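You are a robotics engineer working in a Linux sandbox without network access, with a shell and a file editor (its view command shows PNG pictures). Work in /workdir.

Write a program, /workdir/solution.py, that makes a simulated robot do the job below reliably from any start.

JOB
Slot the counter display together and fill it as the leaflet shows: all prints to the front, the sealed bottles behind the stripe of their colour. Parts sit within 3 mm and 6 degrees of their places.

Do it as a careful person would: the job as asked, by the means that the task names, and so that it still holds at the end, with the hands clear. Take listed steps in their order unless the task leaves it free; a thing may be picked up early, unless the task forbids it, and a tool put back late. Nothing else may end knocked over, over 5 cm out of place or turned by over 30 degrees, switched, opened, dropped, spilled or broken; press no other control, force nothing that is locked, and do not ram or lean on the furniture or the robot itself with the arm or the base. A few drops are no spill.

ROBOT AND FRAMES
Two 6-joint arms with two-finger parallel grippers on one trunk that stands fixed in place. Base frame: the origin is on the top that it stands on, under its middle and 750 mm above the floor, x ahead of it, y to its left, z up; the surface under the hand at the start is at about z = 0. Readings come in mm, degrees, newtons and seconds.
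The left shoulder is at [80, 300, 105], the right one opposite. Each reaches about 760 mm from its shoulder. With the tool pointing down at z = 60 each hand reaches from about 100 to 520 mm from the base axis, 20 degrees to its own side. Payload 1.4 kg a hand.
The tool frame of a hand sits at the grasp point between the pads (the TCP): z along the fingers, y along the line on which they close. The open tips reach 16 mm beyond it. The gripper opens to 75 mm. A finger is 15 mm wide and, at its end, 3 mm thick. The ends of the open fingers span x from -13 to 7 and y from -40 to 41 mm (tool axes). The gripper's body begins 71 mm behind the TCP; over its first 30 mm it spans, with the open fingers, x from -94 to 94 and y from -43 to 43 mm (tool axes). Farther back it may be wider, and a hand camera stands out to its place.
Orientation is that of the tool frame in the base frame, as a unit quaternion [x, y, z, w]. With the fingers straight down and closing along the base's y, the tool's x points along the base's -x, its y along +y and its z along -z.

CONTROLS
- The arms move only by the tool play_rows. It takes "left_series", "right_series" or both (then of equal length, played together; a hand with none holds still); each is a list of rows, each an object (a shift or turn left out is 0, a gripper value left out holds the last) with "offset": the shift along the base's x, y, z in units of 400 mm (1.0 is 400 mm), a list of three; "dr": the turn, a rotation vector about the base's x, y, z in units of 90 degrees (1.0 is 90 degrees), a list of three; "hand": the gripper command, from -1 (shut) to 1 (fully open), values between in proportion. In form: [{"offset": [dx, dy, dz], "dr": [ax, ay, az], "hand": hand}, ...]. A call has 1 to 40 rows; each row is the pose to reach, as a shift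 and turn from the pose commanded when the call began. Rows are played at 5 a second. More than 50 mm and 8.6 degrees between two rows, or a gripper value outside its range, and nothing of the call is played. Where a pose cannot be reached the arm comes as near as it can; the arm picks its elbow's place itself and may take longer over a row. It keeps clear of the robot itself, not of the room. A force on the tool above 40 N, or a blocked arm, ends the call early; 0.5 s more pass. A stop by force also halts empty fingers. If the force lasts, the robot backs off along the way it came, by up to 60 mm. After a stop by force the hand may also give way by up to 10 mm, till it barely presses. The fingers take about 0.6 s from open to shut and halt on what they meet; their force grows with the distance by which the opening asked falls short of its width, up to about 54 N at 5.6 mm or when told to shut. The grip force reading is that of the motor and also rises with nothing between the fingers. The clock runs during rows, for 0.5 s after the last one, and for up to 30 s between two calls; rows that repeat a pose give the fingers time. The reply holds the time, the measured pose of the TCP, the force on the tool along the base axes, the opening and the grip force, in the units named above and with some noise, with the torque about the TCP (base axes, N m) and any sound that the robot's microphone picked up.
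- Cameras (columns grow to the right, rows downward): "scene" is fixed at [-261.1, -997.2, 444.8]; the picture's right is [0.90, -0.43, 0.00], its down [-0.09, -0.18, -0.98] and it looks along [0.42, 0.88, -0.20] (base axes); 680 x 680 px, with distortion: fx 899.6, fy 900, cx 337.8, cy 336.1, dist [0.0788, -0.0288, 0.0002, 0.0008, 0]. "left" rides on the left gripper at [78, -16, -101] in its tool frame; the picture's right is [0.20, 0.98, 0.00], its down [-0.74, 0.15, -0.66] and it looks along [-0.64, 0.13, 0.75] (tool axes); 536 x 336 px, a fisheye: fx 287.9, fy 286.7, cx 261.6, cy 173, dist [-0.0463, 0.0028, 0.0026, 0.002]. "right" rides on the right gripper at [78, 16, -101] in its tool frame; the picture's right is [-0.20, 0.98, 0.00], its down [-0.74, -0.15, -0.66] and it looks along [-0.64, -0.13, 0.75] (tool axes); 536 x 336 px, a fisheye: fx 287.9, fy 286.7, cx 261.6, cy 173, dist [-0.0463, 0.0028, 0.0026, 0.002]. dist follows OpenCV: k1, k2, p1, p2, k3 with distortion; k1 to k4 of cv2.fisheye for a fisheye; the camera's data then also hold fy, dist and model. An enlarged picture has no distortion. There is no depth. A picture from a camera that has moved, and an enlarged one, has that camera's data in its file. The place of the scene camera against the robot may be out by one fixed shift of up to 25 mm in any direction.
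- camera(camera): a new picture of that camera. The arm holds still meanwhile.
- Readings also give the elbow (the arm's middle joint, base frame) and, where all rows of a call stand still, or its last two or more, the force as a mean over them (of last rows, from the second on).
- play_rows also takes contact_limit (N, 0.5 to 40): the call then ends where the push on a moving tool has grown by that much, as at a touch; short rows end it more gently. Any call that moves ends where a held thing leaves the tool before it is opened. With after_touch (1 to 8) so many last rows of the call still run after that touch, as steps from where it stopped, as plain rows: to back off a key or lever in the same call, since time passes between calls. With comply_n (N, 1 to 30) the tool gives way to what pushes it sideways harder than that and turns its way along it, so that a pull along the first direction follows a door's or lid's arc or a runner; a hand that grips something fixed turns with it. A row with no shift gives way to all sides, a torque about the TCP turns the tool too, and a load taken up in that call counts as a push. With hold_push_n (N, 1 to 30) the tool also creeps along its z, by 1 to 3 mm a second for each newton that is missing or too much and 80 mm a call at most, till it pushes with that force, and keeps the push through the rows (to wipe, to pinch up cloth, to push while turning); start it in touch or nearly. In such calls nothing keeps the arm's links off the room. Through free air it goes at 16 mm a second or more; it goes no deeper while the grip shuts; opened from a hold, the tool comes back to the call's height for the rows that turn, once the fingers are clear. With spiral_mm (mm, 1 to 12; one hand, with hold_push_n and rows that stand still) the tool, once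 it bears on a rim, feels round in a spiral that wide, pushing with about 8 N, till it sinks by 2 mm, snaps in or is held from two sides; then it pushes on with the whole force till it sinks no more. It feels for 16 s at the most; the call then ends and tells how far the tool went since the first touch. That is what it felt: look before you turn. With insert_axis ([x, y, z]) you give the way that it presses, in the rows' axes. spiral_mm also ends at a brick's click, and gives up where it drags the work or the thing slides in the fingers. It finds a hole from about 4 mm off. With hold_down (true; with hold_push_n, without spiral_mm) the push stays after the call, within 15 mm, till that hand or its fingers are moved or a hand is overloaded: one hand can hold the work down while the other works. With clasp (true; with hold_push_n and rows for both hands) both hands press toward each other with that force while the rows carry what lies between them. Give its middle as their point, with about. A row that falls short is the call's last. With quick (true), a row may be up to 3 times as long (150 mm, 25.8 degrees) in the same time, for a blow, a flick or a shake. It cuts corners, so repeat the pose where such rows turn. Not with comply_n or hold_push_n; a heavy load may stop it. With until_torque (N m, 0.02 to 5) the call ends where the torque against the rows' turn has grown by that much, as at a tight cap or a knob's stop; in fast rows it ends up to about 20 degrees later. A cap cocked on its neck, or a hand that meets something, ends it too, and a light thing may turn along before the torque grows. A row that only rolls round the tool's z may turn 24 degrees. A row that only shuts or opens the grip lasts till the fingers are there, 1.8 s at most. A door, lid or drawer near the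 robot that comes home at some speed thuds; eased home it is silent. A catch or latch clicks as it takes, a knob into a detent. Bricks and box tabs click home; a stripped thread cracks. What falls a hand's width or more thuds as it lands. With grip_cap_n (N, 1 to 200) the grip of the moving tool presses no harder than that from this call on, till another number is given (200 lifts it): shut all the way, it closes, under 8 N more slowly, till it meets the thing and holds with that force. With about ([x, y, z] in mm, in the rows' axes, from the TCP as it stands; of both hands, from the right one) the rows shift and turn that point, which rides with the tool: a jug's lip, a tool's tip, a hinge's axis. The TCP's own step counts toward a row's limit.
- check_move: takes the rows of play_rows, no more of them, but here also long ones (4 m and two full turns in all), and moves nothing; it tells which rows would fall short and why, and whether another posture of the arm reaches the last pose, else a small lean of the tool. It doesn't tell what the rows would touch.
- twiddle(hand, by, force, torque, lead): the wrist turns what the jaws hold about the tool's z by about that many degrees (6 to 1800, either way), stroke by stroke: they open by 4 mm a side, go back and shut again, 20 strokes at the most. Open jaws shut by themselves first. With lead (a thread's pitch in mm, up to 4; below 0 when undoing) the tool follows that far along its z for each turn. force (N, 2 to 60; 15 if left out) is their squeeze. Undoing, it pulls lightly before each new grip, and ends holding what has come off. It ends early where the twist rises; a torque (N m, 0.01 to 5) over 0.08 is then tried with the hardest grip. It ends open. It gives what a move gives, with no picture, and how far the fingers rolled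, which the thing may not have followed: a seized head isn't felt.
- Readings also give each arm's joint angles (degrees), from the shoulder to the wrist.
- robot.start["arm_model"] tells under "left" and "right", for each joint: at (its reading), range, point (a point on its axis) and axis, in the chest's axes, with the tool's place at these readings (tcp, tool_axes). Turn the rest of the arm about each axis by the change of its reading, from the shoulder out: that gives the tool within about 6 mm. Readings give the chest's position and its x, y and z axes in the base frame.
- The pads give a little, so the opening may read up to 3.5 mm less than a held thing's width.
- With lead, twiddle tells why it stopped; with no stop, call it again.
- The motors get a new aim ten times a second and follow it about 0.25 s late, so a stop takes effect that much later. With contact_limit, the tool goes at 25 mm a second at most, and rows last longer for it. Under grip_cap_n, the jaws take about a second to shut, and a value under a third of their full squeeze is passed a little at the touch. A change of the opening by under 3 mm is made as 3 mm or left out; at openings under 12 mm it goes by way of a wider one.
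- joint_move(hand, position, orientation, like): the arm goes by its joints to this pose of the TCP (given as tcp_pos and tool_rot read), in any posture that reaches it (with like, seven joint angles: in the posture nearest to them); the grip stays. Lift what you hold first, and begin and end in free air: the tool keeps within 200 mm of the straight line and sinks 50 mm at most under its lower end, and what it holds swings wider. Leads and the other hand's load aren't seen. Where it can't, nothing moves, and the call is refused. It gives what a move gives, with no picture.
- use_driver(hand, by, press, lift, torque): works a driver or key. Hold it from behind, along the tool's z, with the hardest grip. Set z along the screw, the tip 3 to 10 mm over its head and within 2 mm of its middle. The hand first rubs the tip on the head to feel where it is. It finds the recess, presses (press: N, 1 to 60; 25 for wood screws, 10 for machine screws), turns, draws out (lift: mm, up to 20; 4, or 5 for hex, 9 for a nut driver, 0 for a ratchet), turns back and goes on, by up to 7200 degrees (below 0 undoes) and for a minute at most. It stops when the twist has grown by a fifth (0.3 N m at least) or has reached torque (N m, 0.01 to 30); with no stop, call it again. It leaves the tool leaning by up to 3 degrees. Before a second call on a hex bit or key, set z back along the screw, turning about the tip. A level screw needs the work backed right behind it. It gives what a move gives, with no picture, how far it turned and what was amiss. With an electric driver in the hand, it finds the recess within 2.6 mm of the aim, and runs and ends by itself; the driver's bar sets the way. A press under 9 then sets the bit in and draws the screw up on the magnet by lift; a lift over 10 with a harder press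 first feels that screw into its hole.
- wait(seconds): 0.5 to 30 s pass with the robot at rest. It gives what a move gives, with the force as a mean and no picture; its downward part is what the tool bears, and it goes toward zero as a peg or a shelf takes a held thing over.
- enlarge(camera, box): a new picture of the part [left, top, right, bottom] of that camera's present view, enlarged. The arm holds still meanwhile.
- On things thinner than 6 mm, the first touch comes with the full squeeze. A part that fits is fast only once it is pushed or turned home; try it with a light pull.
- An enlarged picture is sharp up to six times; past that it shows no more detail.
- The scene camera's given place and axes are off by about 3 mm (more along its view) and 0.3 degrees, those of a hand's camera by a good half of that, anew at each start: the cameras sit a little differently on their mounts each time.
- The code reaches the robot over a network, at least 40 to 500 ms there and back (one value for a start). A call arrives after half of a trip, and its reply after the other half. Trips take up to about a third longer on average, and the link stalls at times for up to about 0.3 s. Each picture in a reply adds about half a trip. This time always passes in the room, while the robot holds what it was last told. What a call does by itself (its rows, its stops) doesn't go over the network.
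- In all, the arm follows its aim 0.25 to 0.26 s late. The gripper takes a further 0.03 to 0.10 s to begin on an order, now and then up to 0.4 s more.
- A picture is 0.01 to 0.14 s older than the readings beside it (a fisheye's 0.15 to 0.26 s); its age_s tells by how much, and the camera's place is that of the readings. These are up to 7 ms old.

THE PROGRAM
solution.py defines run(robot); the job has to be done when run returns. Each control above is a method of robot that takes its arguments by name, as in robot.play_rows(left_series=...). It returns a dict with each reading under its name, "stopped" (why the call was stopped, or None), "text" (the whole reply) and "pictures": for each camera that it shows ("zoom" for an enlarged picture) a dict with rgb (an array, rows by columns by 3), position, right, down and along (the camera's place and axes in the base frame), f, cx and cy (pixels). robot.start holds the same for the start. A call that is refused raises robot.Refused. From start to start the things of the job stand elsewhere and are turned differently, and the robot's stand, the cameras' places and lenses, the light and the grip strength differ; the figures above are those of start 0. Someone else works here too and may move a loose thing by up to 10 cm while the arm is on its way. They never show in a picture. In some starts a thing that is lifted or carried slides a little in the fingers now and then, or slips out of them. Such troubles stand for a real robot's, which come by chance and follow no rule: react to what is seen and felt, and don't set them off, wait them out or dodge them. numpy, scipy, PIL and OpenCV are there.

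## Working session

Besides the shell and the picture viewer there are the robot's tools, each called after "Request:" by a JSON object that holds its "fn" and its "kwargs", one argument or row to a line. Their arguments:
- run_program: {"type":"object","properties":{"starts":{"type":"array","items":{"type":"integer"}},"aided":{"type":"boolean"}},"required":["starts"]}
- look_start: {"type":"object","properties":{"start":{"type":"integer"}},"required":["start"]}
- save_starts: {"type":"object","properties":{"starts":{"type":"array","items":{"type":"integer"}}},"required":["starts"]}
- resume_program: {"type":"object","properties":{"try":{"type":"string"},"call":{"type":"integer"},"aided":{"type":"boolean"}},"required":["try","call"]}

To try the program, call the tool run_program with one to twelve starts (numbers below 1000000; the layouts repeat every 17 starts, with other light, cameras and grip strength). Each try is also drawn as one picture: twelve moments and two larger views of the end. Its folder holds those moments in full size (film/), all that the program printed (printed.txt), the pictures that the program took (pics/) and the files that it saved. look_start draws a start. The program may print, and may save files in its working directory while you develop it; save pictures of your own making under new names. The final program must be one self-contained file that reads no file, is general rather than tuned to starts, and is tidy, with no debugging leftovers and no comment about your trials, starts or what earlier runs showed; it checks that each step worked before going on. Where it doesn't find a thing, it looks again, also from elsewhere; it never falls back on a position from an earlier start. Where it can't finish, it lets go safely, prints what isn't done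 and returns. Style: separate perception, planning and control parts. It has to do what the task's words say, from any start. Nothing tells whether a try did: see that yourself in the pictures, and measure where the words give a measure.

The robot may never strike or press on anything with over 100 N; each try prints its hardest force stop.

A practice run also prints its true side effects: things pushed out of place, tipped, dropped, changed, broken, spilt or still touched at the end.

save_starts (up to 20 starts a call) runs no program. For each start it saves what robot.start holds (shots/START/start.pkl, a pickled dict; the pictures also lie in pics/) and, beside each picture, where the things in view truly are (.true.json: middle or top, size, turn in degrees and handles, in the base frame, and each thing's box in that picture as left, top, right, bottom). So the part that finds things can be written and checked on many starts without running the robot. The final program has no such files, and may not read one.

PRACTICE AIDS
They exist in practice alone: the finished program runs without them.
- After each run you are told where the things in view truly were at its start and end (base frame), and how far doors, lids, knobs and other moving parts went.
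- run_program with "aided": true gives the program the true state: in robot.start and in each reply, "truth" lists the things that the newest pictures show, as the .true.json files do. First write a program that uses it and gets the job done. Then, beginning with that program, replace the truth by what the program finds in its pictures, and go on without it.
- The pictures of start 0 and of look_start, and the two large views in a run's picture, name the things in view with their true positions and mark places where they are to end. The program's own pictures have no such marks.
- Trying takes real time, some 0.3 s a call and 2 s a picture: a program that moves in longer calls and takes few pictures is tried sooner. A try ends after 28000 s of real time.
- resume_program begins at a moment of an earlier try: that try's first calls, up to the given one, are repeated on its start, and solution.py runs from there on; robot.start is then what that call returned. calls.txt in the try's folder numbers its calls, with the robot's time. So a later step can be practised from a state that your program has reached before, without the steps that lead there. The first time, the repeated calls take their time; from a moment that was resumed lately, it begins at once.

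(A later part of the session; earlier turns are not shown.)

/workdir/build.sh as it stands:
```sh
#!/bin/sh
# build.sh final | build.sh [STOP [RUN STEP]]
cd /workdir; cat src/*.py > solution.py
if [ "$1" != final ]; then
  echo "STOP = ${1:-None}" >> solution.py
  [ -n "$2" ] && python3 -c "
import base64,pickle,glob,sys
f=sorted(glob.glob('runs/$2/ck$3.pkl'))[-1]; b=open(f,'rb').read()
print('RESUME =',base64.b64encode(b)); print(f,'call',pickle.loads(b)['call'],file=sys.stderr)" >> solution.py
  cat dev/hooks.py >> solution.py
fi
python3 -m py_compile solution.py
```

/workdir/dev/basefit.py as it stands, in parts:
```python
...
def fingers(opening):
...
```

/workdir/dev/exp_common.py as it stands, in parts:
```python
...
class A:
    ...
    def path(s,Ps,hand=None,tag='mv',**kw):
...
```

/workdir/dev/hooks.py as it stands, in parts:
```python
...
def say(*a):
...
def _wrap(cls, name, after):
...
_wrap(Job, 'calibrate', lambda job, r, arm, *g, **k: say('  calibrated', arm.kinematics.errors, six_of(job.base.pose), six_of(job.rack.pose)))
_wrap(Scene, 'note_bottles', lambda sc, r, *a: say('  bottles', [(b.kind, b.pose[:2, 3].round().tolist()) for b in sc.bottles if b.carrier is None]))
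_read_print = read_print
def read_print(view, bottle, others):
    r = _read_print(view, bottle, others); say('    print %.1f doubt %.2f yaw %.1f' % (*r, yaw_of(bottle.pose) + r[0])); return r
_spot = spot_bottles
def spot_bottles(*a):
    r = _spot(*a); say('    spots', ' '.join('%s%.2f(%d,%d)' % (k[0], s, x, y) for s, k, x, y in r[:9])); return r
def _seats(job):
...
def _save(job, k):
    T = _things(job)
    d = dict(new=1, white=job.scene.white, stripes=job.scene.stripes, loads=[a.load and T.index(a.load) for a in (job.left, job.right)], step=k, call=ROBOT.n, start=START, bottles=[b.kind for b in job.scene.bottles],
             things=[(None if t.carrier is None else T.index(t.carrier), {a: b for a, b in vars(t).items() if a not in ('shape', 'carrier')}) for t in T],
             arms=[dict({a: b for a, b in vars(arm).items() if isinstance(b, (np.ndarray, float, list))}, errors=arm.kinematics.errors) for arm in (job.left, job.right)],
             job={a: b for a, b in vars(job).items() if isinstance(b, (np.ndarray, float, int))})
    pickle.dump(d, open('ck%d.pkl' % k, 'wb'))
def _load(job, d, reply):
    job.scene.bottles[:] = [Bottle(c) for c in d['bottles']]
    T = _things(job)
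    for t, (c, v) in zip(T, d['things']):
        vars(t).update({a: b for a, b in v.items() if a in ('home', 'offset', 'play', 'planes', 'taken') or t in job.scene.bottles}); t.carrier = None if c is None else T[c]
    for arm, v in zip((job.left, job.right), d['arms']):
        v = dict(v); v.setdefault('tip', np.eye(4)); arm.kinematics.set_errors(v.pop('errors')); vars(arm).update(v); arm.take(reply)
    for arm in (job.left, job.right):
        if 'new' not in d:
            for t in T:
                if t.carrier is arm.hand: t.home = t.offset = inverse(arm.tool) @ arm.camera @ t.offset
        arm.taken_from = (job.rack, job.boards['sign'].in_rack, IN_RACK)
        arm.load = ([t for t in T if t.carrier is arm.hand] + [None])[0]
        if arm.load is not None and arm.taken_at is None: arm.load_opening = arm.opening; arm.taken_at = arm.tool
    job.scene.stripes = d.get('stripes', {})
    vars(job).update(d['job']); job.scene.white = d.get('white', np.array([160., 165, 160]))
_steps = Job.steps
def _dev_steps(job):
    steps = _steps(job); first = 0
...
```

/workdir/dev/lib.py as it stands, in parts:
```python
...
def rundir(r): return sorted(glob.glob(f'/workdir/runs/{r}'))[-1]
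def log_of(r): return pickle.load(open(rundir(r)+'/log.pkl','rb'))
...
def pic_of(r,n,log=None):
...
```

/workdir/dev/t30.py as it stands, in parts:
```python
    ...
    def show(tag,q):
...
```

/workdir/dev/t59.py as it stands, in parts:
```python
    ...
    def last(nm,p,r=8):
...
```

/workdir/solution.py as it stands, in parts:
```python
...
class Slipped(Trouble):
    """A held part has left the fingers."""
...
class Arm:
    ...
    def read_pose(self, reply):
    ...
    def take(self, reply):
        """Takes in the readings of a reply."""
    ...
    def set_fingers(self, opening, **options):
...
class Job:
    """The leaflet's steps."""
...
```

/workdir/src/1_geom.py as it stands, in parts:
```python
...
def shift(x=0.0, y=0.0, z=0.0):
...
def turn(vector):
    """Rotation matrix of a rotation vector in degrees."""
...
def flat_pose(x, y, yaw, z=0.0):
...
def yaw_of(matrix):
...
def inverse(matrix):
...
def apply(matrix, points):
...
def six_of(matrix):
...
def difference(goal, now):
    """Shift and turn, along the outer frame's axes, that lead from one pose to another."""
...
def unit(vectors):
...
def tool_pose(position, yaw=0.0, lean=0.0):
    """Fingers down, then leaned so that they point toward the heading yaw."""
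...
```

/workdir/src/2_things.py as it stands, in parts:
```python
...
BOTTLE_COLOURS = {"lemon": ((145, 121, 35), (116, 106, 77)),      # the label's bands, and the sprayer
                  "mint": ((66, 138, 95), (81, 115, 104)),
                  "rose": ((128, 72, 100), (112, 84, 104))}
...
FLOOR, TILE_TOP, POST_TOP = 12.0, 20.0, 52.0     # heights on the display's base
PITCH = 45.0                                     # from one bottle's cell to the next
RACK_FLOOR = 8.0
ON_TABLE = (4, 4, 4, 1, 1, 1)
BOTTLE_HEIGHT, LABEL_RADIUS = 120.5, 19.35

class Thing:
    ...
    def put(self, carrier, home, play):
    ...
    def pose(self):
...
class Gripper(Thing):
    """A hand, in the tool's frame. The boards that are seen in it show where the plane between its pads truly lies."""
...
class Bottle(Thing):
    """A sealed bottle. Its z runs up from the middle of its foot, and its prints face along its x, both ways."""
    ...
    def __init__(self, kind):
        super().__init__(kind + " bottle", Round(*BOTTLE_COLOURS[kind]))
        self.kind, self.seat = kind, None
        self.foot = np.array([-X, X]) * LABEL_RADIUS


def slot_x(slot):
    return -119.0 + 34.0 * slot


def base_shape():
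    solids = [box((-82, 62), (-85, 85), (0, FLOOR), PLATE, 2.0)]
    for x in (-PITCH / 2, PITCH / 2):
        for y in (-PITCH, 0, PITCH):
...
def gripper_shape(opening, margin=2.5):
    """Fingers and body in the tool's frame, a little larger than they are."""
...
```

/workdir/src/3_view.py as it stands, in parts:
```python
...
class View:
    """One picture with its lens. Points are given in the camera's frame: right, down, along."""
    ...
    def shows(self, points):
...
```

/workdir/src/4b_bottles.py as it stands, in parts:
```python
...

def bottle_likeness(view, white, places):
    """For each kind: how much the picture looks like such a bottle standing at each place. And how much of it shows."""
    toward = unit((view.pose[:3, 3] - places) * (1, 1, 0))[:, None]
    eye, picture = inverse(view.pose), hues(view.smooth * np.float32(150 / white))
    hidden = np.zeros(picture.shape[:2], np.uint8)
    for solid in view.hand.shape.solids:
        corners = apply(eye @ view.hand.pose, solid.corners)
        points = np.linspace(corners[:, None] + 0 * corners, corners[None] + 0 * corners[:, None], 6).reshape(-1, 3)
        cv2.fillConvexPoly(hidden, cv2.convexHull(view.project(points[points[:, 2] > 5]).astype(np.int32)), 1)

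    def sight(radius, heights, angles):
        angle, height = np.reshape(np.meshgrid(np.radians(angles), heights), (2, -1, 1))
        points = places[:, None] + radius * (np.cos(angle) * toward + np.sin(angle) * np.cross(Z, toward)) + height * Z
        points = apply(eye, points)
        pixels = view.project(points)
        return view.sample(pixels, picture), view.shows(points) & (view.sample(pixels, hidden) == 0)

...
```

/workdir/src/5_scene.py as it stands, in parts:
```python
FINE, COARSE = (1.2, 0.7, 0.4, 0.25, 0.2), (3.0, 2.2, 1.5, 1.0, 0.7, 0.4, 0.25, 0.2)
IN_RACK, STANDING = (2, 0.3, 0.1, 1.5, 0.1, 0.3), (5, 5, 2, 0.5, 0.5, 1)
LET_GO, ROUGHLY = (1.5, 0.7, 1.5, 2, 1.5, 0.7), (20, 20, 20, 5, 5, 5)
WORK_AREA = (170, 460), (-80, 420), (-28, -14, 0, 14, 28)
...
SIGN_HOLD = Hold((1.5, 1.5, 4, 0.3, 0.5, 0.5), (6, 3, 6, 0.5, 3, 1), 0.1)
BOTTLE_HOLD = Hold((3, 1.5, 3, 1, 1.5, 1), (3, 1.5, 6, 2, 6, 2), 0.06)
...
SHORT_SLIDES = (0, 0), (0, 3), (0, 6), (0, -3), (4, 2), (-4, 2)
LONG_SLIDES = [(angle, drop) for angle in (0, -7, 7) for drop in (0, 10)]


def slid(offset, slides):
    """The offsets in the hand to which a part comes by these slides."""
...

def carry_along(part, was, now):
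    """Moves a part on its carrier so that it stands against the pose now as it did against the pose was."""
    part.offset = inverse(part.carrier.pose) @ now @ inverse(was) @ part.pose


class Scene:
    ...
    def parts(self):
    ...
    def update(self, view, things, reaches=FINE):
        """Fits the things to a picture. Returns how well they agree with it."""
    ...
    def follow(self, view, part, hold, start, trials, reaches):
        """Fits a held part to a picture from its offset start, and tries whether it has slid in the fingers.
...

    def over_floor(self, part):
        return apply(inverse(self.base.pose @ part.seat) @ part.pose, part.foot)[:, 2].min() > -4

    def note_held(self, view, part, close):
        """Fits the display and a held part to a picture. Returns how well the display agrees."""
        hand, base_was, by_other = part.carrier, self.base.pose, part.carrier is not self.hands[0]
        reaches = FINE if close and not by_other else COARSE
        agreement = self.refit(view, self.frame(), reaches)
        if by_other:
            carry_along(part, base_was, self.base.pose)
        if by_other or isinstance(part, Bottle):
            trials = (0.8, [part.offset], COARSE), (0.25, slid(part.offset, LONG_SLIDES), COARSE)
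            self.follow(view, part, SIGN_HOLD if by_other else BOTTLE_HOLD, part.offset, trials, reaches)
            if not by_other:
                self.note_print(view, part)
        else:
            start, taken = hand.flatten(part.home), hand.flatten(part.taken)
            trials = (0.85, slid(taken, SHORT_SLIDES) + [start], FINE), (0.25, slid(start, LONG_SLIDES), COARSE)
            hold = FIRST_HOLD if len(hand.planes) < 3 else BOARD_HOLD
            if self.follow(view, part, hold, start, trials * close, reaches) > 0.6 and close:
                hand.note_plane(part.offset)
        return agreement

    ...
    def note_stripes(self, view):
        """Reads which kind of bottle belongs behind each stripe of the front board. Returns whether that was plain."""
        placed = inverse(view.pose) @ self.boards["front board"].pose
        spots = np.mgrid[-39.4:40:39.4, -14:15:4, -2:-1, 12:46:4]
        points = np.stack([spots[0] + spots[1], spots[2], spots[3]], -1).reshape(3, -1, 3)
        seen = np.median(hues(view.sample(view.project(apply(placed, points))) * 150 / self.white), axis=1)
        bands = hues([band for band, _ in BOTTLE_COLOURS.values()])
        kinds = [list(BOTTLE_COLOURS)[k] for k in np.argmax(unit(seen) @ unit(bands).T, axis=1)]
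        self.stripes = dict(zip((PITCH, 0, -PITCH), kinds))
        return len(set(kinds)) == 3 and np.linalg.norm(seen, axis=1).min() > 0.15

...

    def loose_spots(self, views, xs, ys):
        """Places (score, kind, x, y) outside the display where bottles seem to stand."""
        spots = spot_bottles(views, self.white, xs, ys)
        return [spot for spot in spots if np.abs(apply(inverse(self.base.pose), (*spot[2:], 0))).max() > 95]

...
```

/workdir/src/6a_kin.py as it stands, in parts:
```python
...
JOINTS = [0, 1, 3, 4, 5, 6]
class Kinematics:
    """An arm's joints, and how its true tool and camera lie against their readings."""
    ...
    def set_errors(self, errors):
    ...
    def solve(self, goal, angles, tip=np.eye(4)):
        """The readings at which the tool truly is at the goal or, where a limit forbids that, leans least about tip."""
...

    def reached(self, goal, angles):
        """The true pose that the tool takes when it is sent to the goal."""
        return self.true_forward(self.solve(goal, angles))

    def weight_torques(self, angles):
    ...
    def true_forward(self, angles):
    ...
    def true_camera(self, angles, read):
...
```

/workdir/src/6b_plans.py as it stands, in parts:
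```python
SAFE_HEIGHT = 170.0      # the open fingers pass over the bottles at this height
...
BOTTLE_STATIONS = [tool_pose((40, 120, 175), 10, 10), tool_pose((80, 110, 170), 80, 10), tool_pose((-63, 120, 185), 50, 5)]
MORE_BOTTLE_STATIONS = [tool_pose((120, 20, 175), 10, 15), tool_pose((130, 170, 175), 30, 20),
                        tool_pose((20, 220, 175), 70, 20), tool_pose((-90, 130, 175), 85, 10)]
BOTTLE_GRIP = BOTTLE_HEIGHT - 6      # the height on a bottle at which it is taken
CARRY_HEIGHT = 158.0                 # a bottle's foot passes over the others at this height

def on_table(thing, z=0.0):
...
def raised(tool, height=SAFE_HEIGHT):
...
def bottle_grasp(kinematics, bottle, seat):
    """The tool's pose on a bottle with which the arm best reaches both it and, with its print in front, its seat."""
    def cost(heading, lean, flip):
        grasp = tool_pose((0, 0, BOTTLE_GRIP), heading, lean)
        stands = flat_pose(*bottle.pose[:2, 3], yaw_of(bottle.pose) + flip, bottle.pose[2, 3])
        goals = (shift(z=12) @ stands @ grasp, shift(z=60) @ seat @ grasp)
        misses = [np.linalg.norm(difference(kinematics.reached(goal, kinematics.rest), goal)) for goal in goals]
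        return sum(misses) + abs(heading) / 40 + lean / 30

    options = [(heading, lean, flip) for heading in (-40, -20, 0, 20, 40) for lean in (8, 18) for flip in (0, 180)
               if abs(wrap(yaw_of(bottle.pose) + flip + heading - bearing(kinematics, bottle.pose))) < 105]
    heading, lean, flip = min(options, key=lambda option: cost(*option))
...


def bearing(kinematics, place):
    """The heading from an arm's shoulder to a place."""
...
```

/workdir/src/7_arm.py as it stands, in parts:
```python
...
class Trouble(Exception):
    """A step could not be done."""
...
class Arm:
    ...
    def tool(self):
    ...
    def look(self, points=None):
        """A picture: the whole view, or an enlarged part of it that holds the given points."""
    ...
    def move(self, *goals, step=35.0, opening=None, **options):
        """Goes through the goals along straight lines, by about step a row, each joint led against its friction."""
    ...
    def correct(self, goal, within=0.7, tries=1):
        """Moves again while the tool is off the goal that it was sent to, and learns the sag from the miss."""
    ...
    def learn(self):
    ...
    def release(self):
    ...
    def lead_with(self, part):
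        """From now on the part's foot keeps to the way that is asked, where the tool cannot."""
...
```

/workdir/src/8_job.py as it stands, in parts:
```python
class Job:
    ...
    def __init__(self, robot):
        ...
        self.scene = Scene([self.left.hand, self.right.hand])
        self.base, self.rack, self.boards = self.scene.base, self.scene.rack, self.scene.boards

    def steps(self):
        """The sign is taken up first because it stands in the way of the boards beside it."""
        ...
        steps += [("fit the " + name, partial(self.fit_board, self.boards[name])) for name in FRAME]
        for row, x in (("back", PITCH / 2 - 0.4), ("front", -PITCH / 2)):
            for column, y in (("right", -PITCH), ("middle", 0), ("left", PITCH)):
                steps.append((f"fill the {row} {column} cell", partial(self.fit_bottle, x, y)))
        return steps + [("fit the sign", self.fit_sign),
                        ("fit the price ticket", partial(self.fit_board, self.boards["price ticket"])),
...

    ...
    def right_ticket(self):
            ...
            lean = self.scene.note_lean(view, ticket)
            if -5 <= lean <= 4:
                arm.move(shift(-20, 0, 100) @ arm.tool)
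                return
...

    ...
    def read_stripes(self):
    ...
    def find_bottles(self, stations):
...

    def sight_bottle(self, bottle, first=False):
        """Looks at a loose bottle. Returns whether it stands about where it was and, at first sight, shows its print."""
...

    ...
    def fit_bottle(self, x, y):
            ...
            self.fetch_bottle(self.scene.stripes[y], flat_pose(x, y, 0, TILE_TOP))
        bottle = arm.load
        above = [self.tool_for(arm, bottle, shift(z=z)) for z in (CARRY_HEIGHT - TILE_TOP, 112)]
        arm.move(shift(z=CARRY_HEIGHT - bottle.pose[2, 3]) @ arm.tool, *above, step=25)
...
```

```bash
cd /workdir && python3 - <<'E'
import re
def sub(f,a,b):
    s=open(f).read(); assert s.count(a)==1,(f,a,s.count(a)); open(f,'w').write(s.replace(a,b))

f='src/2_things.py'
sub(f,'''        self.foot = np.array([-X, X]) * LABEL_RADIUS
''','''        self.foot = np.array([-X, X]) * LABEL_RADIUS

    @property
    def lies(self):
        return self.pose[2, 2] < 0.7

    @property
    def waist(self):
        return apply(self.pose, WAIST * Z)
''')
sub(f,'BOTTLE_HEIGHT, LABEL_RADIUS = 120.5, 19.35','BOTTLE_HEIGHT, WAIST, LABEL_RADIUS = 120.5, 70.0, 19.35')

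f='src/4b_bottles.py'
sub(f,'''def bottle_likeness(view, white, places):
    """For each kind: how much the picture looks like such a bottle standing at each place. And how much of it shows."""
    toward = unit((view.pose[:3, 3] - places) * (1, 1, 0))[:, None]
''','''def bottle_likeness(view, white, places, axis):
    """For each kind: how much the picture looks like such a bottle with its foot at each place. And how much shows."""
    toward = unit(np.cross(axis, np.cross(view.pose[:3, 3] - places, axis)))[:, None]
''')
sub(f,'''        points = places[:, None] + radius * (np.cos(angle) * toward + np.sin(angle) * np.cross(Z, toward)) + height * Z
        points = apply(eye, points)
''','''        out = np.cos(angle) * toward + np.sin(angle) * np.cross(axis, toward)
        points = apply(eye, places[:, None] + radius * out + height * axis)
''')
s=open(f).read(); a=s.index('def spot_bottles'); b=s.index('def read_print')
s=s[:a]+'''# How well the pictures show a bottle, its kind, the place on the table under its waist, and its pose from there.
Spot = namedtuple("Spot", "score kind place attitude")
LYING = [flat_pose(0, 0, heading, 22) @ pose(turn(-Y * 90)) @ shift(z=-WAIST) for heading in range(0, 360, 10)]


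def spot_bottles(views, white, attitudes, xs, ys):
    """The spots where the pictures show a bottle in one of the attitudes, the likeliest first."""
    step = 2.5 if len(attitudes) == 1 else 5.0
    grid = np.mgrid[xs[0]:xs[1]:step, ys[0]:ys[1]:step, 0:1][..., 0]
    peaks, spots = [], []
    for attitude in attitudes:
        places = grid.reshape(3, -1).T + attitude[:3, 3]
        found = [bottle_likeness(view, white, places, attitude[:3, 2]) for view in views]
        shown = np.maximum(sum(shown for _, shown in found), 0.5 + 0.35 * len(views))
        for kind in BOTTLE_COLOURS:
            score = sum(likeness[kind] for likeness, _ in found) / shown
            score = cv2.GaussianBlur(score.reshape(grid.shape[1:]).astype(np.float32), (0, 0), 1.75 / step)
            for i, j in np.argwhere((score == cv2.dilate(score, np.ones((9, 9)))) & (score > 0.12)):
                peaks.append(Spot(score[i, j], kind, grid[:, i, j], attitude))
    for peak in sorted(peaks, key=lambda peak: -peak.score):
        if all(np.linalg.norm(peak.place - spot.place) > 34 for spot in spots):
            spots.append(peak)
    return spots


'''+s[b:]
open(f,'w').write(s)

f='src/5_scene.py'
sub(f,'''IN_RACK, STANDING = (2, 0.3, 0.1, 1.5, 0.1, 0.3), (5, 5, 2, 0.5, 0.5, 1)
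''','''IN_RACK, STANDING, FALLEN = (2, 0.3, 0.1, 1.5, 0.1, 0.3), (5, 5, 2, 0.5, 0.5, 1), (2, 5, 5, 6, 2, 1)
''')
sub(f,'''LONG_SLIDES = [(angle, drop) for angle in (0, -7, 7) for drop in (0, 10)]
''','''LONG_SLIDES = [(angle, drop) for angle in (0, -7, 7) for drop in (0, 10)]
BOTTLE_SLIDES = [(angle, drop) for angle in (0, -7, 7) for drop in (0, 8, 16, 24)]
''')
sub(f,'''        if by_other:
            carry_along(part, base_was, self.base.pose)
        if by_other or isinstance(part, Bottle):
            trials = (0.8, [part.offset], COARSE), (0.25, slid(part.offset, LONG_SLIDES), COARSE)
            self.follow(view, part, SIGN_HOLD if by_other else BOTTLE_HOLD, part.offset, trials, reaches)
            if not by_other:
                self.note_print(view, part)
        else:
''','''        if by_other:
            carry_along(part, base_was, self.base.pose)
            trials = (0.8, [part.offset], COARSE), (0.25, slid(part.offset, LONG_SLIDES), COARSE)
            self.follow(view, part, SIGN_HOLD, part.offset, trials, reaches)
        elif isinstance(part, Bottle):
            self.follow_bottle(view, part, reaches)
        else:
''')
sub(f,'''    def over_floor(self, part):
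        return apply(inverse(self.base.pose @ part.seat) @ part.pose, part.foot)[:, 2].min() > -4
''','''    def over_floor(self, part):
        """Whether a part is clear of what is under it: its seat, or beside the display the table."""
        foot = apply(inverse(self.base.pose) @ part.pose, part.foot)
        return foot[:, 2].min() > part.seat[2, 3] * over_display(foot.mean(axis=0)) - 4

    def follow_bottle(self, view, bottle, reaches):
        """Fits a held bottle to a picture. Returns by how much it has slid down in the fingers."""
        trials = (0.8, [bottle.offset], COARSE), (0.4, slid(bottle.taken, BOTTLE_SLIDES), COARSE)
        self.follow(view, bottle, BOTTLE_HOLD, bottle.offset, trials, reaches)
        self.note_print(view, bottle)
        return (inverse(bottle.offset) @ bottle.taken)[2, 3]
''')
sub(f,'''def carry_along(''','''def over_display(point):
    """Whether a point, given from the base, lies over it."""
    return np.abs(point[:2]).max() < 95


def carry_along(''')
sub(f,'''        self.stripes = dict(zip((PITCH, 0, -PITCH), kinds))
''','''        self.stripes = dict(zip(kinds, (PITCH, 0, -PITCH)))
''')
s=open(f).read(); a=s.index('    def loose_spots')
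s=s[:a]+'''    def loose_spots(self, views, attitudes, xs, ys):
        """The spots outside the display where bottles seem to be."""
        spots = spot_bottles(views, self.white, attitudes, xs, ys)
        return [spot for spot in spots if not over_display(apply(inverse(self.base.pose), spot.place))]

    def note_bottles(self, views):
        """Replaces the loose bottles with those that the pictures show. Where too few stand, some may have fallen."""
        self.bottles[:] = [bottle for bottle in self.bottles if bottle.carrier is not None]
        x, y = self.base.pose[:2, 3]
        area = (x - 180, x + 280), (y - 30, y + 400)
        spots = self.loose_spots(views, [shift(z=3)], *area)
        if len(self.bottles) + sum(spot.score > 0.3 for spot in spots) < CELLS:
            spots += self.loose_spots(views, LYING, *area)
        for spot in sorted(spots, key=lambda spot: -spot.score):
            if spot.score > 0.18 and sum(bottle.kind == spot.kind for bottle in self.bottles) < len(ROWS):
                self.bottles.append(Bottle(spot.kind))
                self.bottles[-1].put(None, shift(*spot.place) @ spot.attitude, STANDING)

    def loose_bottles(self):
        """The loose bottles, each given the next seat behind its stripe: in the order of these, but fallen ones last."""
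        loose = [bottle for bottle in self.bottles if bottle.carrier is None]
        for bottle in loose:
            row = sum(other.kind == bottle.kind and other.carrier is self.base for other in self.bottles)
            bottle.seat = flat_pose(ROWS[row], self.stripes[bottle.kind], 0, TILE_TOP)
        return sorted(loose, key=lambda bottle: (bottle.lies, -bottle.seat[0, 3], bottle.seat[1, 3]))

    def sight_bottle(self, view, bottle):
        """Finds a loose bottle near its place. Returns how well it agrees with the picture."""
        x, y, _ = bottle.waist
        attitudes, play = (LYING, FALLEN) if bottle.lies else ([flat_pose(0, 0, yaw_of(bottle.pose), 3)], STANDING)
        for spot in self.loose_spots([view], attitudes, (x - 20, x + 20), (y - 20, y + 20)):
            if spot.kind == bottle.kind:
                bottle.put(None, shift(*spot.place) @ spot.attitude, play)
                return self.update(view, [bottle], COARSE)
        return 0.0

    def note_print(self, view, bottle):
        """Turns a bottle about its axis as its print shows. Returns whether the print could be read."""
        others = [thing for thing in self.hands + self.parts() if thing is not bottle]
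        by, doubt = read_print(view, bottle, others)
        read = doubt < (0.35 if bottle.carrier is not None and abs(by) > 8 else 0.65)     # a held one hardly turns
        if read:
            bottle.home, bottle.offset = bottle.home @ flat_pose(0, 0, by), bottle.offset @ flat_pose(0, 0, by)
        return read
'''
open(f,'w').write(s)
sub('src/2_things.py','''RACK_FLOOR = 8.0
''','''ROWS, CELLS = (22.1, -22.5), 6                   # where the back and the front row stand, and how many bottles in all
RACK_FLOOR = 8.0
''')

f='src/6b_plans.py'
sub(f,'''        misses = [np.linalg.norm(difference(kinematics.reached(goal, kinematics.rest), goal)) for goal in goals]
        return sum(misses) + abs(heading) / 40 + lean / 30
''','''        return sum(kinematics.shortfall(goal) for goal in goals) + abs(heading) / 40 + lean / 30
''')
sub(f,'''bearing(kinematics, bottle.pose))) < 105]''','''bearing(kinematics, bottle.waist))) < 105]''')
s=open(f).read(); a=s.index('def bearing')
s=s[:a]+'''def bearing(kinematics, point):
    """The heading from an arm's shoulder to a point."""
    x, y = point[:2] - kinematics.points[0, :2]
    return np.degrees(np.arctan2(y, x))


def overhead(kinematics, point, back=0.0, height=190.0):
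    """The tool's pose over a point, or so far short of it, with the wrist unturned."""
    return flat_pose(*point[:2], bearing(kinematics, point)) @ tool_pose((-back, 0, height))


def intrusion(tool, base, bottles):
    """How far the hand, so placed, reaches into the room of the display, the leaflet behind it, the table or bottles."""
    points = apply(tool, HAND_POINTS)
    x, y, z = apply(inverse(base), points).T
    depths = [np.min([100 - np.abs(x), 95 - np.abs(y), 150 - z], axis=0), x - 205 - 0.2 * z, 20 - z]
    for bottle in bottles:
        x, y, z = apply(inverse(bottle.pose), points).T
        depths.append(np.min([30 - np.hypot(x, y), z + 10, BOTTLE_HEIGHT + 10 - z], axis=0))
    return max(np.max(depths), 0)


def righting(kinematics, bottle, base, others, places):
    """The tool's pose on a fallen bottle, and a pose at one of the places to stand it in. None if there is no room."""
    def cost(tool):
        return kinematics.shortfall(tool) + intrusion(tool, base, others) + intrusion(tool @ shift(z=-35), base, others)

    places = [place for place in places if all(clear_of(other, place[:3, 3]) for other in others)]
    stands = [place @ flat_pose(0, 0, yaw) for place in places for yaw in range(0, 360, 20)]
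    for lean in (55, -55, 65, -65, 75, -75, 90, -90):
        grasp = tool_pose((0, 0, 107), 180 * (lean > 0), lean)
        if stands and cost(bottle.pose @ grasp) < 5:
            stand = min(stands, key=lambda stand: cost(stand @ grasp) + kinematics.strain(stand @ grasp))
            if cost(stand @ grasp) < 5:
                return grasp, stand
    return None


def clear_of(bottle, point):
    """Whether another bottle has room to stand at a point."""
    axis = apply(bottle.pose, np.linspace(0 * Z, BOTTLE_HEIGHT * Z, 7))
    return np.linalg.norm((axis - point)[:, :2], axis=1).min() > 55


def facing(bottle, grasp):
    """The tool's pose, turned as in that grasp, from which its camera sees the whole of a fallen bottle."""
    return bottle.pose @ grasp @ shift(*apply(inverse(grasp), 60 * Z) - (-25, 0, 115))
'''
s=s.replace('''CARRY_HEIGHT = 158.0 ''','''HAND_POINTS = np.hstack([np.mgrid[-94:95:23.5, -45:46:22.5, -191:-70:24].reshape(3, -1),
                         np.mgrid[-20:21:20, -35:36:70, -50:-29:20].reshape(3, -1)]).T
CARRY_HEIGHT = 158.0 ''')
open(f,'w').write(s)

f='src/6a_kin.py'
sub(f,'''    def reached(self, goal, angles):
        """The true pose that the tool takes when it is sent to the goal."""
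        return self.true_forward(self.solve(goal, angles))
''','''    def shortfall(self, goal):
        """By how many mm and degrees the tool misses a goal that it is sent to."""
        return np.linalg.norm(difference(self.true_forward(self.solve(goal, self.rest)), goal))

    def strain(self, goal):
        """How near the joints come to their limits at a goal, from 0 to 1."""
        return np.abs(2 * (self.solve(goal, self.rest) - self.limits[:, 0]) / np.ptp(self.limits, axis=1) - 1).max()
''')

f='src/8_job.py'
sub(f,'''        for row, x in (("back", PITCH / 2 - 0.4), ("front", -PITCH / 2)):
            for column, y in (("right", -PITCH), ("middle", 0), ("left", PITCH)):
                steps.append((f"fill the {row} {column} cell", partial(self.fit_bottle, x, y)))
''','''        steps += [(f"put in bottle {count + 1} of {CELLS}", self.fit_bottle) for count in range(CELLS)]
''')
sub(f,'''self.scene.base, self.scene.rack, self.scene.boards
''','''self.scene.base, self.scene.rack, self.scene.boards
        self.free_places = []      # where bottles have been taken from
''')
sub(f,'if -5 <= lean <= 4:','if -6 <= lean <= 3:')
s=open(f).read(); a=s.index('    def sight_bottle'); b=s.index('        bottle = arm.load\n')
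s=s[:a]+'''    def look_at(self, bottle):
        return self.left.look(apply(bottle.pose, bottle.shape.corners * (1.8, 1.8, 1)))

    def set_down(self, bottle, place):
        """Stands the held bottle at a place outside the display, and lets go of it."""
        arm = self.left
        arm.move(shift(z=-3) @ place @ inverse(bottle.offset), step=4)
        arm.release()
        bottle.put(None, place, STANDING)
        arm.move(arm.tool @ shift(z=-45), step=12, opening=42)

    def stand_up(self, bottle):
        """Takes a fallen bottle by its cover and stands it on a free place. Returns whether that worked."""
        arm, kinematics = self.left, self.left.kinematics
        arm.move(raised(arm.tool), overhead(kinematics, bottle.waist, 70, SAFE_HEIGHT), opening=75)
        if self.scene.sight_bottle(self.look_at(bottle), bottle) < 0.35:
            return False
        others = [other for other in self.scene.loose_bottles() if other is not bottle]
        plan = righting(kinematics, bottle, self.base.pose, others, self.free_places)
        if plan is None:
            return False
        grasp, stand = plan
        arm.move(raised(facing(bottle, grasp)), facing(bottle, grasp), opening=55)
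        if self.scene.sight_bottle(self.look_at(bottle), bottle) < 0.25:
            return False
        arm.move(bottle.pose @ grasp @ shift(z=-35), step=20, opening=40)
        arm.learn()
        if not self.grasp(arm, bottle, bottle.pose @ grasp):
            return False
        over = shift(z=15) @ stand @ grasp
        arm.move(shift(z=60) @ arm.tool, overhead(kinematics, arm.tool[:3, 3]), overhead(kinematics, stand[:3, 3]),
                 raised(over, 190), over, step=20)
        arm.correct(over, 1.5, 2)
        self.set_down(bottle, stand)
        arm.move(raised(arm.tool, 190), overhead(kinematics, bottle.waist, 40))
        return True

    def take_bottle(self, bottle):
        """Takes a standing bottle by its cover from above. Returns whether that worked."""
        arm, scene = self.left, self.scene
        arm.move(raised(arm.tool), overhead(arm.kinematics, bottle.waist, 40, 165) @ pose(turn(Y * -10)), opening=50)
        arm.learn()
        view = self.look_at(bottle)
        if scene.sight_bottle(view, bottle) < 0.4 or not scene.note_print(view, bottle):
            return False
        grasp, flip = bottle_grasp(arm.kinematics, bottle, self.base.pose @ bottle.seat)
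        bottle.offset = bottle.offset @ flat_pose(0, 0, flip)
        for height in (38, 14):
            goal = shift(z=height) @ on_table(bottle, bottle.pose[2, 3]) @ grasp
            arm.move(goal, step=15 if height < 20 else 35, opening=42)
            arm.correct(goal, 2)
            view = self.look_at(bottle)
            if scene.sight_bottle(view, bottle) < 0.25:
                return False
            scene.note_print(view, bottle)
        place = on_table(bottle, bottle.pose[2, 3])
        if not self.grasp(arm, bottle, place @ grasp):
            return False
        self.free_places.append(place)
        arm.lead_with(bottle)
        arm.move(shift(z=25) @ arm.tool, step=10)
        if scene.follow_bottle(self.look_at(bottle), bottle, COARSE) > 10:
            self.set_down(bottle, place)
            raise Trouble("it slides in the fingers")
        return True

    def fetch_bottle(self):
        for stations in (None, BOTTLE_STATIONS, BOTTLE_STATIONS, MORE_BOTTLE_STATIONS, MORE_BOTTLE_STATIONS):
            if stations:
                self.find_bottles(stations)
            for bottle in self.scene.loose_bottles():
                if (not bottle.lies or self.stand_up(bottle)) and self.take_bottle(bottle):
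                    return
        raise Trouble("no bottle is found that can be taken")

    def fit_bottle(self):
        arm = self.left
        if not self.scene.stripes:
            self.read_stripes()
        if arm.load is None:
            self.fetch_bottle()
'''+s[b:]
open(f,'w').write(s)

f='dev/hooks.py'
sub(f,"""' '.join('%s%.2f(%d,%d)' % (k[0], s, x, y) for s, k, x, y in r[:9]))""","""len(a[2]), ' '.join('%s%.2f(%d,%d%s)' % (k[0], s, p[0], p[1], '' if t[2, 2] > .5 else ' h%d' % np.degrees(np.arctan2(t[1, 2], t[0, 2]))) for s, k, p, t in r[:9]))""")
sub(f,"    job.scene.stripes = d.get('stripes', {})\n","    job.scene.stripes = dict((k, v) if isinstance(k, str) else (v, k) for k, v in d.get('stripes', {}).items()); job.free_places = d.get('free', [])\n")
sub(f,"d = dict(new=1, ","d = dict(new=1, free=job.free_places, ")
sub(f,"[(b.kind, b.pose[:2, 3].round().tolist()) for b","[(b.kind, b.waist.round().tolist()) for b")
sub(f,"_read_print = read_print\n","""_wrap(Scene, 'follow_bottle', lambda sc, r, *a: say('    slide %.1f' % r))
_righting = righting
def righting(*a):
    r = _righting(*a); say('  RIGHTING', r and (six_of(r[0]), six_of(r[1]))); return r
_read_print = read_print
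""")
E
python3 - <<'E'
import sys; sys.path.insert(0,'/workdir/dev')
from lib import *
print(np.abs(tool_pose((1,2,3),30)@pose(turn(Y*-10))-tool_pose((1,2,3),30,10)).max())
E
cat > dev/t61.py <<'E'
from lib import *
import time
r='026_start45'; L=log_of(r); ck=pickle.load(open(rundir(r)+'/ck11.pkl','rb'))
start=dict(ck['start']); kin=Kinematics(start,'left'); kin.set_errors(ck['arms'][0]['errors'])
def view(n):
    v=View(pic_of(r,n)); rep=[e for e in L if e[0]=='play_rows' and e[1]<n][-1][3]; q=np.array(rep['left_joint angles'])[JOINTS]
    v.pose=kin.true_camera(q,v.read_pose); h=Gripper(); h.offset=kin.true_forward(q); h.shape=gripper_shape(rep['left_opening']); v.hand=h; return v
if __name__=='__main__':
  for ns in ((395,397,399),(407,409,411,413),(239,241,243)):
    ns=[n for n in ns]
    try: V=[view(n) for n in ns]
    except KeyError: V=[view(n-2) for n in ns]
    for att in ([shift(z=3)],LYING):
        t0=time.process_time(); S=spot_bottles(V,ck['white'],att,(113,573),(210,640))
        print(ns,len(att),'%.1fs'%(time.process_time()-t0),' '.join('%s%.2f(%d,%d h%d)'%(k[0],s,p[0],p[1],np.degrees(np.arctan2(t[1,2],t[0,2]))) for s,k,p,t in S[:10]))
E
grep -n -m3 "spots" runs/026_start45/trace.txt; awk '/STEP 8/,/bottles/' runs/026_start45/trace.txt | cut -c1-60; cd dev; OMP_NUM_THREADS=1 python3 t61.py
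```

```text
0.0
468:    spots m0.52(412,410) r0.49(352,480) r0.49(347,412) l0.48(279,420) m0.48(284,485) l0.25(417,477) l0.13(277,292)
471:    spots r0.57(349,480)
476:    spots r0.41(349,480)
STEP 8 fill the back right cell call 234 t 428.8
  move 235 l [219. 240. 131.] miss [ 0.9 -0.6  0.7 -0.4 -0.1
  fit 236 base [295.  240.5   0.4  -0.1  -0.2   0.2] 7 0.74
  stripes True {45.0: 'lemon', 0: 'mint', -45.0: 'rose'}
  move 237 l [337. 362. 176.] miss [ 2.2  1.7  1.1  0.4 -0.5
  move 239 l [377. 350. 170.] miss [ 1.9 -1.   0.4 -0.1 -0.6
  move 241 l [230. 358. 184.] miss [-1.3 -1.9 -1.   0.2 -0.1
    spots m0.52(412,410) r0.49(352,480) r0.49(347,412) l0.48
  bottles [('mint', [412.0, 410.0]), ('rose', [352.0, 480.0]
[395, 397, 399] 1 1.7s l0.41(418,477 h0) l0.30(325,285 h0) m0.21(335,235 h0) l0.17(285,295 h0)
[395, 397, 399] 36 13.9s m0.47(358,430 h-29) l0.31(438,495 h80) l0.29(328,280 h-29) l0.25(348,250 h70) l0.23(453,530 h-150) m0.23(373,220 h-9) l0.23(428,290 h180) l0.22(448,625 h-100) m0.22(403,405 h149) l0.20(273,310 h-20)
[407, 409, 411, 413] 1 2.0s l0.56(418,475 h0)
[407, 409, 411, 413] 36 17.2s m0.50(358,430 h-29) l0.41(428,495 h49) l0.25(453,555 h-90) m0.24(403,400 h140) l0.22(468,500 h110) l0.21(423,535 h-29) m0.21(363,395 h70) l0.20(513,240 h40) l0.17(328,410 h49) l0.16(393,445 h49)Traceback (most recent call last):
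  File "/workdir/dev/t61.py", line 11, in <module>
    try: V=[view(n) for n in ns]
            ~~~~^^^
  File "/workdir/dev/t61.py", line 6, in view
    v=View(pic_of(r,n)); rep=[e for e in L if e[0]=='play_rows' and e[1]<n][-1][3]; q=np.array(rep['left_joint angles'])[JOINTS]
           ~~~~~~^^^^^
  File "/workdir/dev/lib.py", line 16, in pic_of
    f=_PM[r][n]; d=json.load(open(f[:-4]+'.json')); d['rgb']=cv2.imread(f)[...,::-1].copy(); return d
      ~~~~~~^^^
KeyError: 239

During handling of the above exception, another exception occurred:

Traceback (most recent call last):
  File "/workdir/dev/t61.py", line 12, in <module>
    except KeyError: V=[view(n-2) for n in ns]
                        ~~~~^^^^^
  File "/workdir/dev/t61.py", line 6, in view
    v=View(pic_of(r,n)); rep=[e for e in L if e[0]=='play_rows' and e[1]<n][-1][3]; q=np.array(rep['left_joint angles'])[JOINTS]
           ~~~~~~^^^^^
  File "/workdir/dev/lib.py", line 16, in pic_of
    f=_PM[r][n]; d=json.load(open(f[:-4]+'.json')); d['rgb']=cv2.imread(f)[...,::-1].copy(); return d
      ~~~~~~^^^
KeyError: 237
```

```bash
cd /workdir && python3 - <<'E'
def sub(f,a,b):
    s=open(f).read(); assert s.count(a)==1,(f,a,s.count(a)); open(f,'w').write(s.replace(a,b))
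f='src/5_scene.py'
sub(f,'''Where too few stand, some may have fallen."""''','''Once none stands, fallen ones too."""''')
sub(f,'''        if len(self.bottles) + sum(spot.score > 0.3 for spot in spots) < CELLS:
            spots += self.loose_spots(views, LYING, *area)
''','''        if not any(spot.score > 0.3 for spot in spots):
            spots += [spot for spot in self.loose_spots(views, LYING, *area) if spot.score > 0.25]
''')
f='dev/hooks.py'
sub(f,"vars(arm).update(v); arm.take(reply)\n","""vars(arm).update(v)
        if np.linalg.norm((arm.aim - arm.read_pose(reply))[:3, 3]) > 15: arm.aim = arm.read_pose(reply); arm.angles = np.array(reply[arm.side + '_joint angles'])[JOINTS]
        arm.take(reply)
""")
sub(f,"job.free_places = d.get('free', [])","job.free_places = d.get('free', [flat_pose(*p, 0, 3) for p in globals().get('FREE', [])])")
sub(f,"_steps = Job.steps\n","""DROP = globals().get('DROP', {})
_take = Job.take_bottle
def take_bottle(job, bottle):
    r = _take(job, bottle); k = sum(b.carrier is job.base for b in job.scene.bottles)
    drops = DROP.get(round(START['left_tcp_pos'][0]), DROP) if DROP else {}
    if r and k in drops:
        h, heading, tip = drops.pop(k); arm = job.left; c = arm.tool[:3, 3]; arm.tip = np.eye(4)
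        R = shift(*c) @ pose(turn(turn(Z * heading) @ Y * tip)) @ shift(*-c)
        arm.move(shift(z=h) @ R @ arm.tool, step=15); say('  DROPPING', ROBOT.n, k, h, heading, tip)
        arm.load = None; arm.set_fingers(45); bottle.put(*arm.taken_from); arm.move(shift(z=30) @ arm.tool); raise Slipped('dropped for practice')
    return r
Job.take_bottle = take_bottle
_steps = Job.steps
""")
E
sed -i 's|  cat dev/hooks.py >> solution.py|  echo "$EXTRA" >> solution.py; cat dev/hooks.py >> solution.py|' build.sh
EXTRA="FREE=[(412,410),(352,480),(347,412),(279,420),(283,485)]" ./build.sh 14 026_start45 11
```

```text
runs/026_start45/ck11.pkl call 381
```

Request:
{"fn": "resume_program", "kwargs": {
  "try": "026_start45",
  "call": 391,
  "aided": true
}}

```text
start 45: the program ran to its end; ended at 950 s after 108 calls; force stops 0; side effects: display sign is still touched; picture: runs/027_start45/film.png
truly, at the start (base frame, mm): price ticket middle [234.0, 40.0, 24.0], turned -90.0 degrees; short divider middle [266.0, 40.0, 33.0], turned -90.0 degrees; short divider middle [300.0, 40.0, 33.0], turned -90.0 degrees; long divider middle [335.0, 40.0, 33.0], turned -90.0 degrees; striped front board middle [369.0, 40.0, 34.0], turned -90.0 degrees; sloped side board middle [403.0, 40.0, 51.0], turned -90.0 degrees; sloped side board middle [437.0, 40.0, 51.0], turned -90.0 degrees; tall sign board middle [474.0, 40.0, 101.0], turned -90.0 degrees; sealed lemon spray middle [416.0, 473.0, 64.0], turned -4.0 degrees; sealed mint spray middle [284.0, 481.0, 64.0], turned 46.0 degrees; sealed rose spray middle [345.0, 411.0, 64.0], turned 96.0 degrees; sealed lemon spray middle [280.0, 416.0, 64.0], turned 146.0 degrees; sealed mint spray middle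 [411.0, 407.0, 64.0], turned -164.0 degrees; sealed rose spray middle [350.0, 477.0, 64.0], turned -114.0 degrees; dust cap middle [395.0, -248.0, 112.0], turned 40.0 degrees; black spray button middle [395.0, -248.0, 113.0], slid to -0.0 (shut 0.0, open 6.0)
truly, at the end (base frame, mm): price ticket middle [234.0, 40.0, 24.0], turned -90.0 degrees; short divider middle [294.0, 217.0, 37.0], turned 1.0 degrees; short divider middle [294.0, 262.0, 37.0], turned 0.0 degrees; long divider middle [293.0, 240.0, 37.0], turned -90.0 degrees; striped front board middle [248.0, 240.0, 38.0], turned -90.0 degrees; sloped side board middle [293.0, 308.0, 55.0], turned 0.0 degrees; sloped side board middle [293.0, 172.0, 55.0], turned 0.0 degrees; tall sign board middle [469.0, -115.0, 123.0], turned -90.0 degrees; sealed lemon spray middle [272.0, 285.0, 80.0], turned 0.0 degrees; sealed mint spray middle [271.0, 239.0, 80.0], turned 0.0 degrees; sealed rose spray middle [272.0, 195.0, 80.0], turned 0.0 degrees; sealed lemon spray middle [317.0, 285.0, 80.0], turned 179.0 degrees; sealed mint spray middle [317.0, 240.0, 80.0], turned 180.0 degrees; sealed rose spray middle [317.0, 195.0, 80.0], turned -179.0 degrees; dust cap middle [395.0, -248.0, 112.0], turned 40.0 degrees; black spray button middle [395.0, -248.0, 113.0], slid to -0.0 (shut 0.0, open 6.0)
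truly, parts that move: black spray button slides from 0 (shut) to 6 (open) mm: -0 at the start, -0 to -0 on the way, -0 at the end
The display is put together and filled.
```

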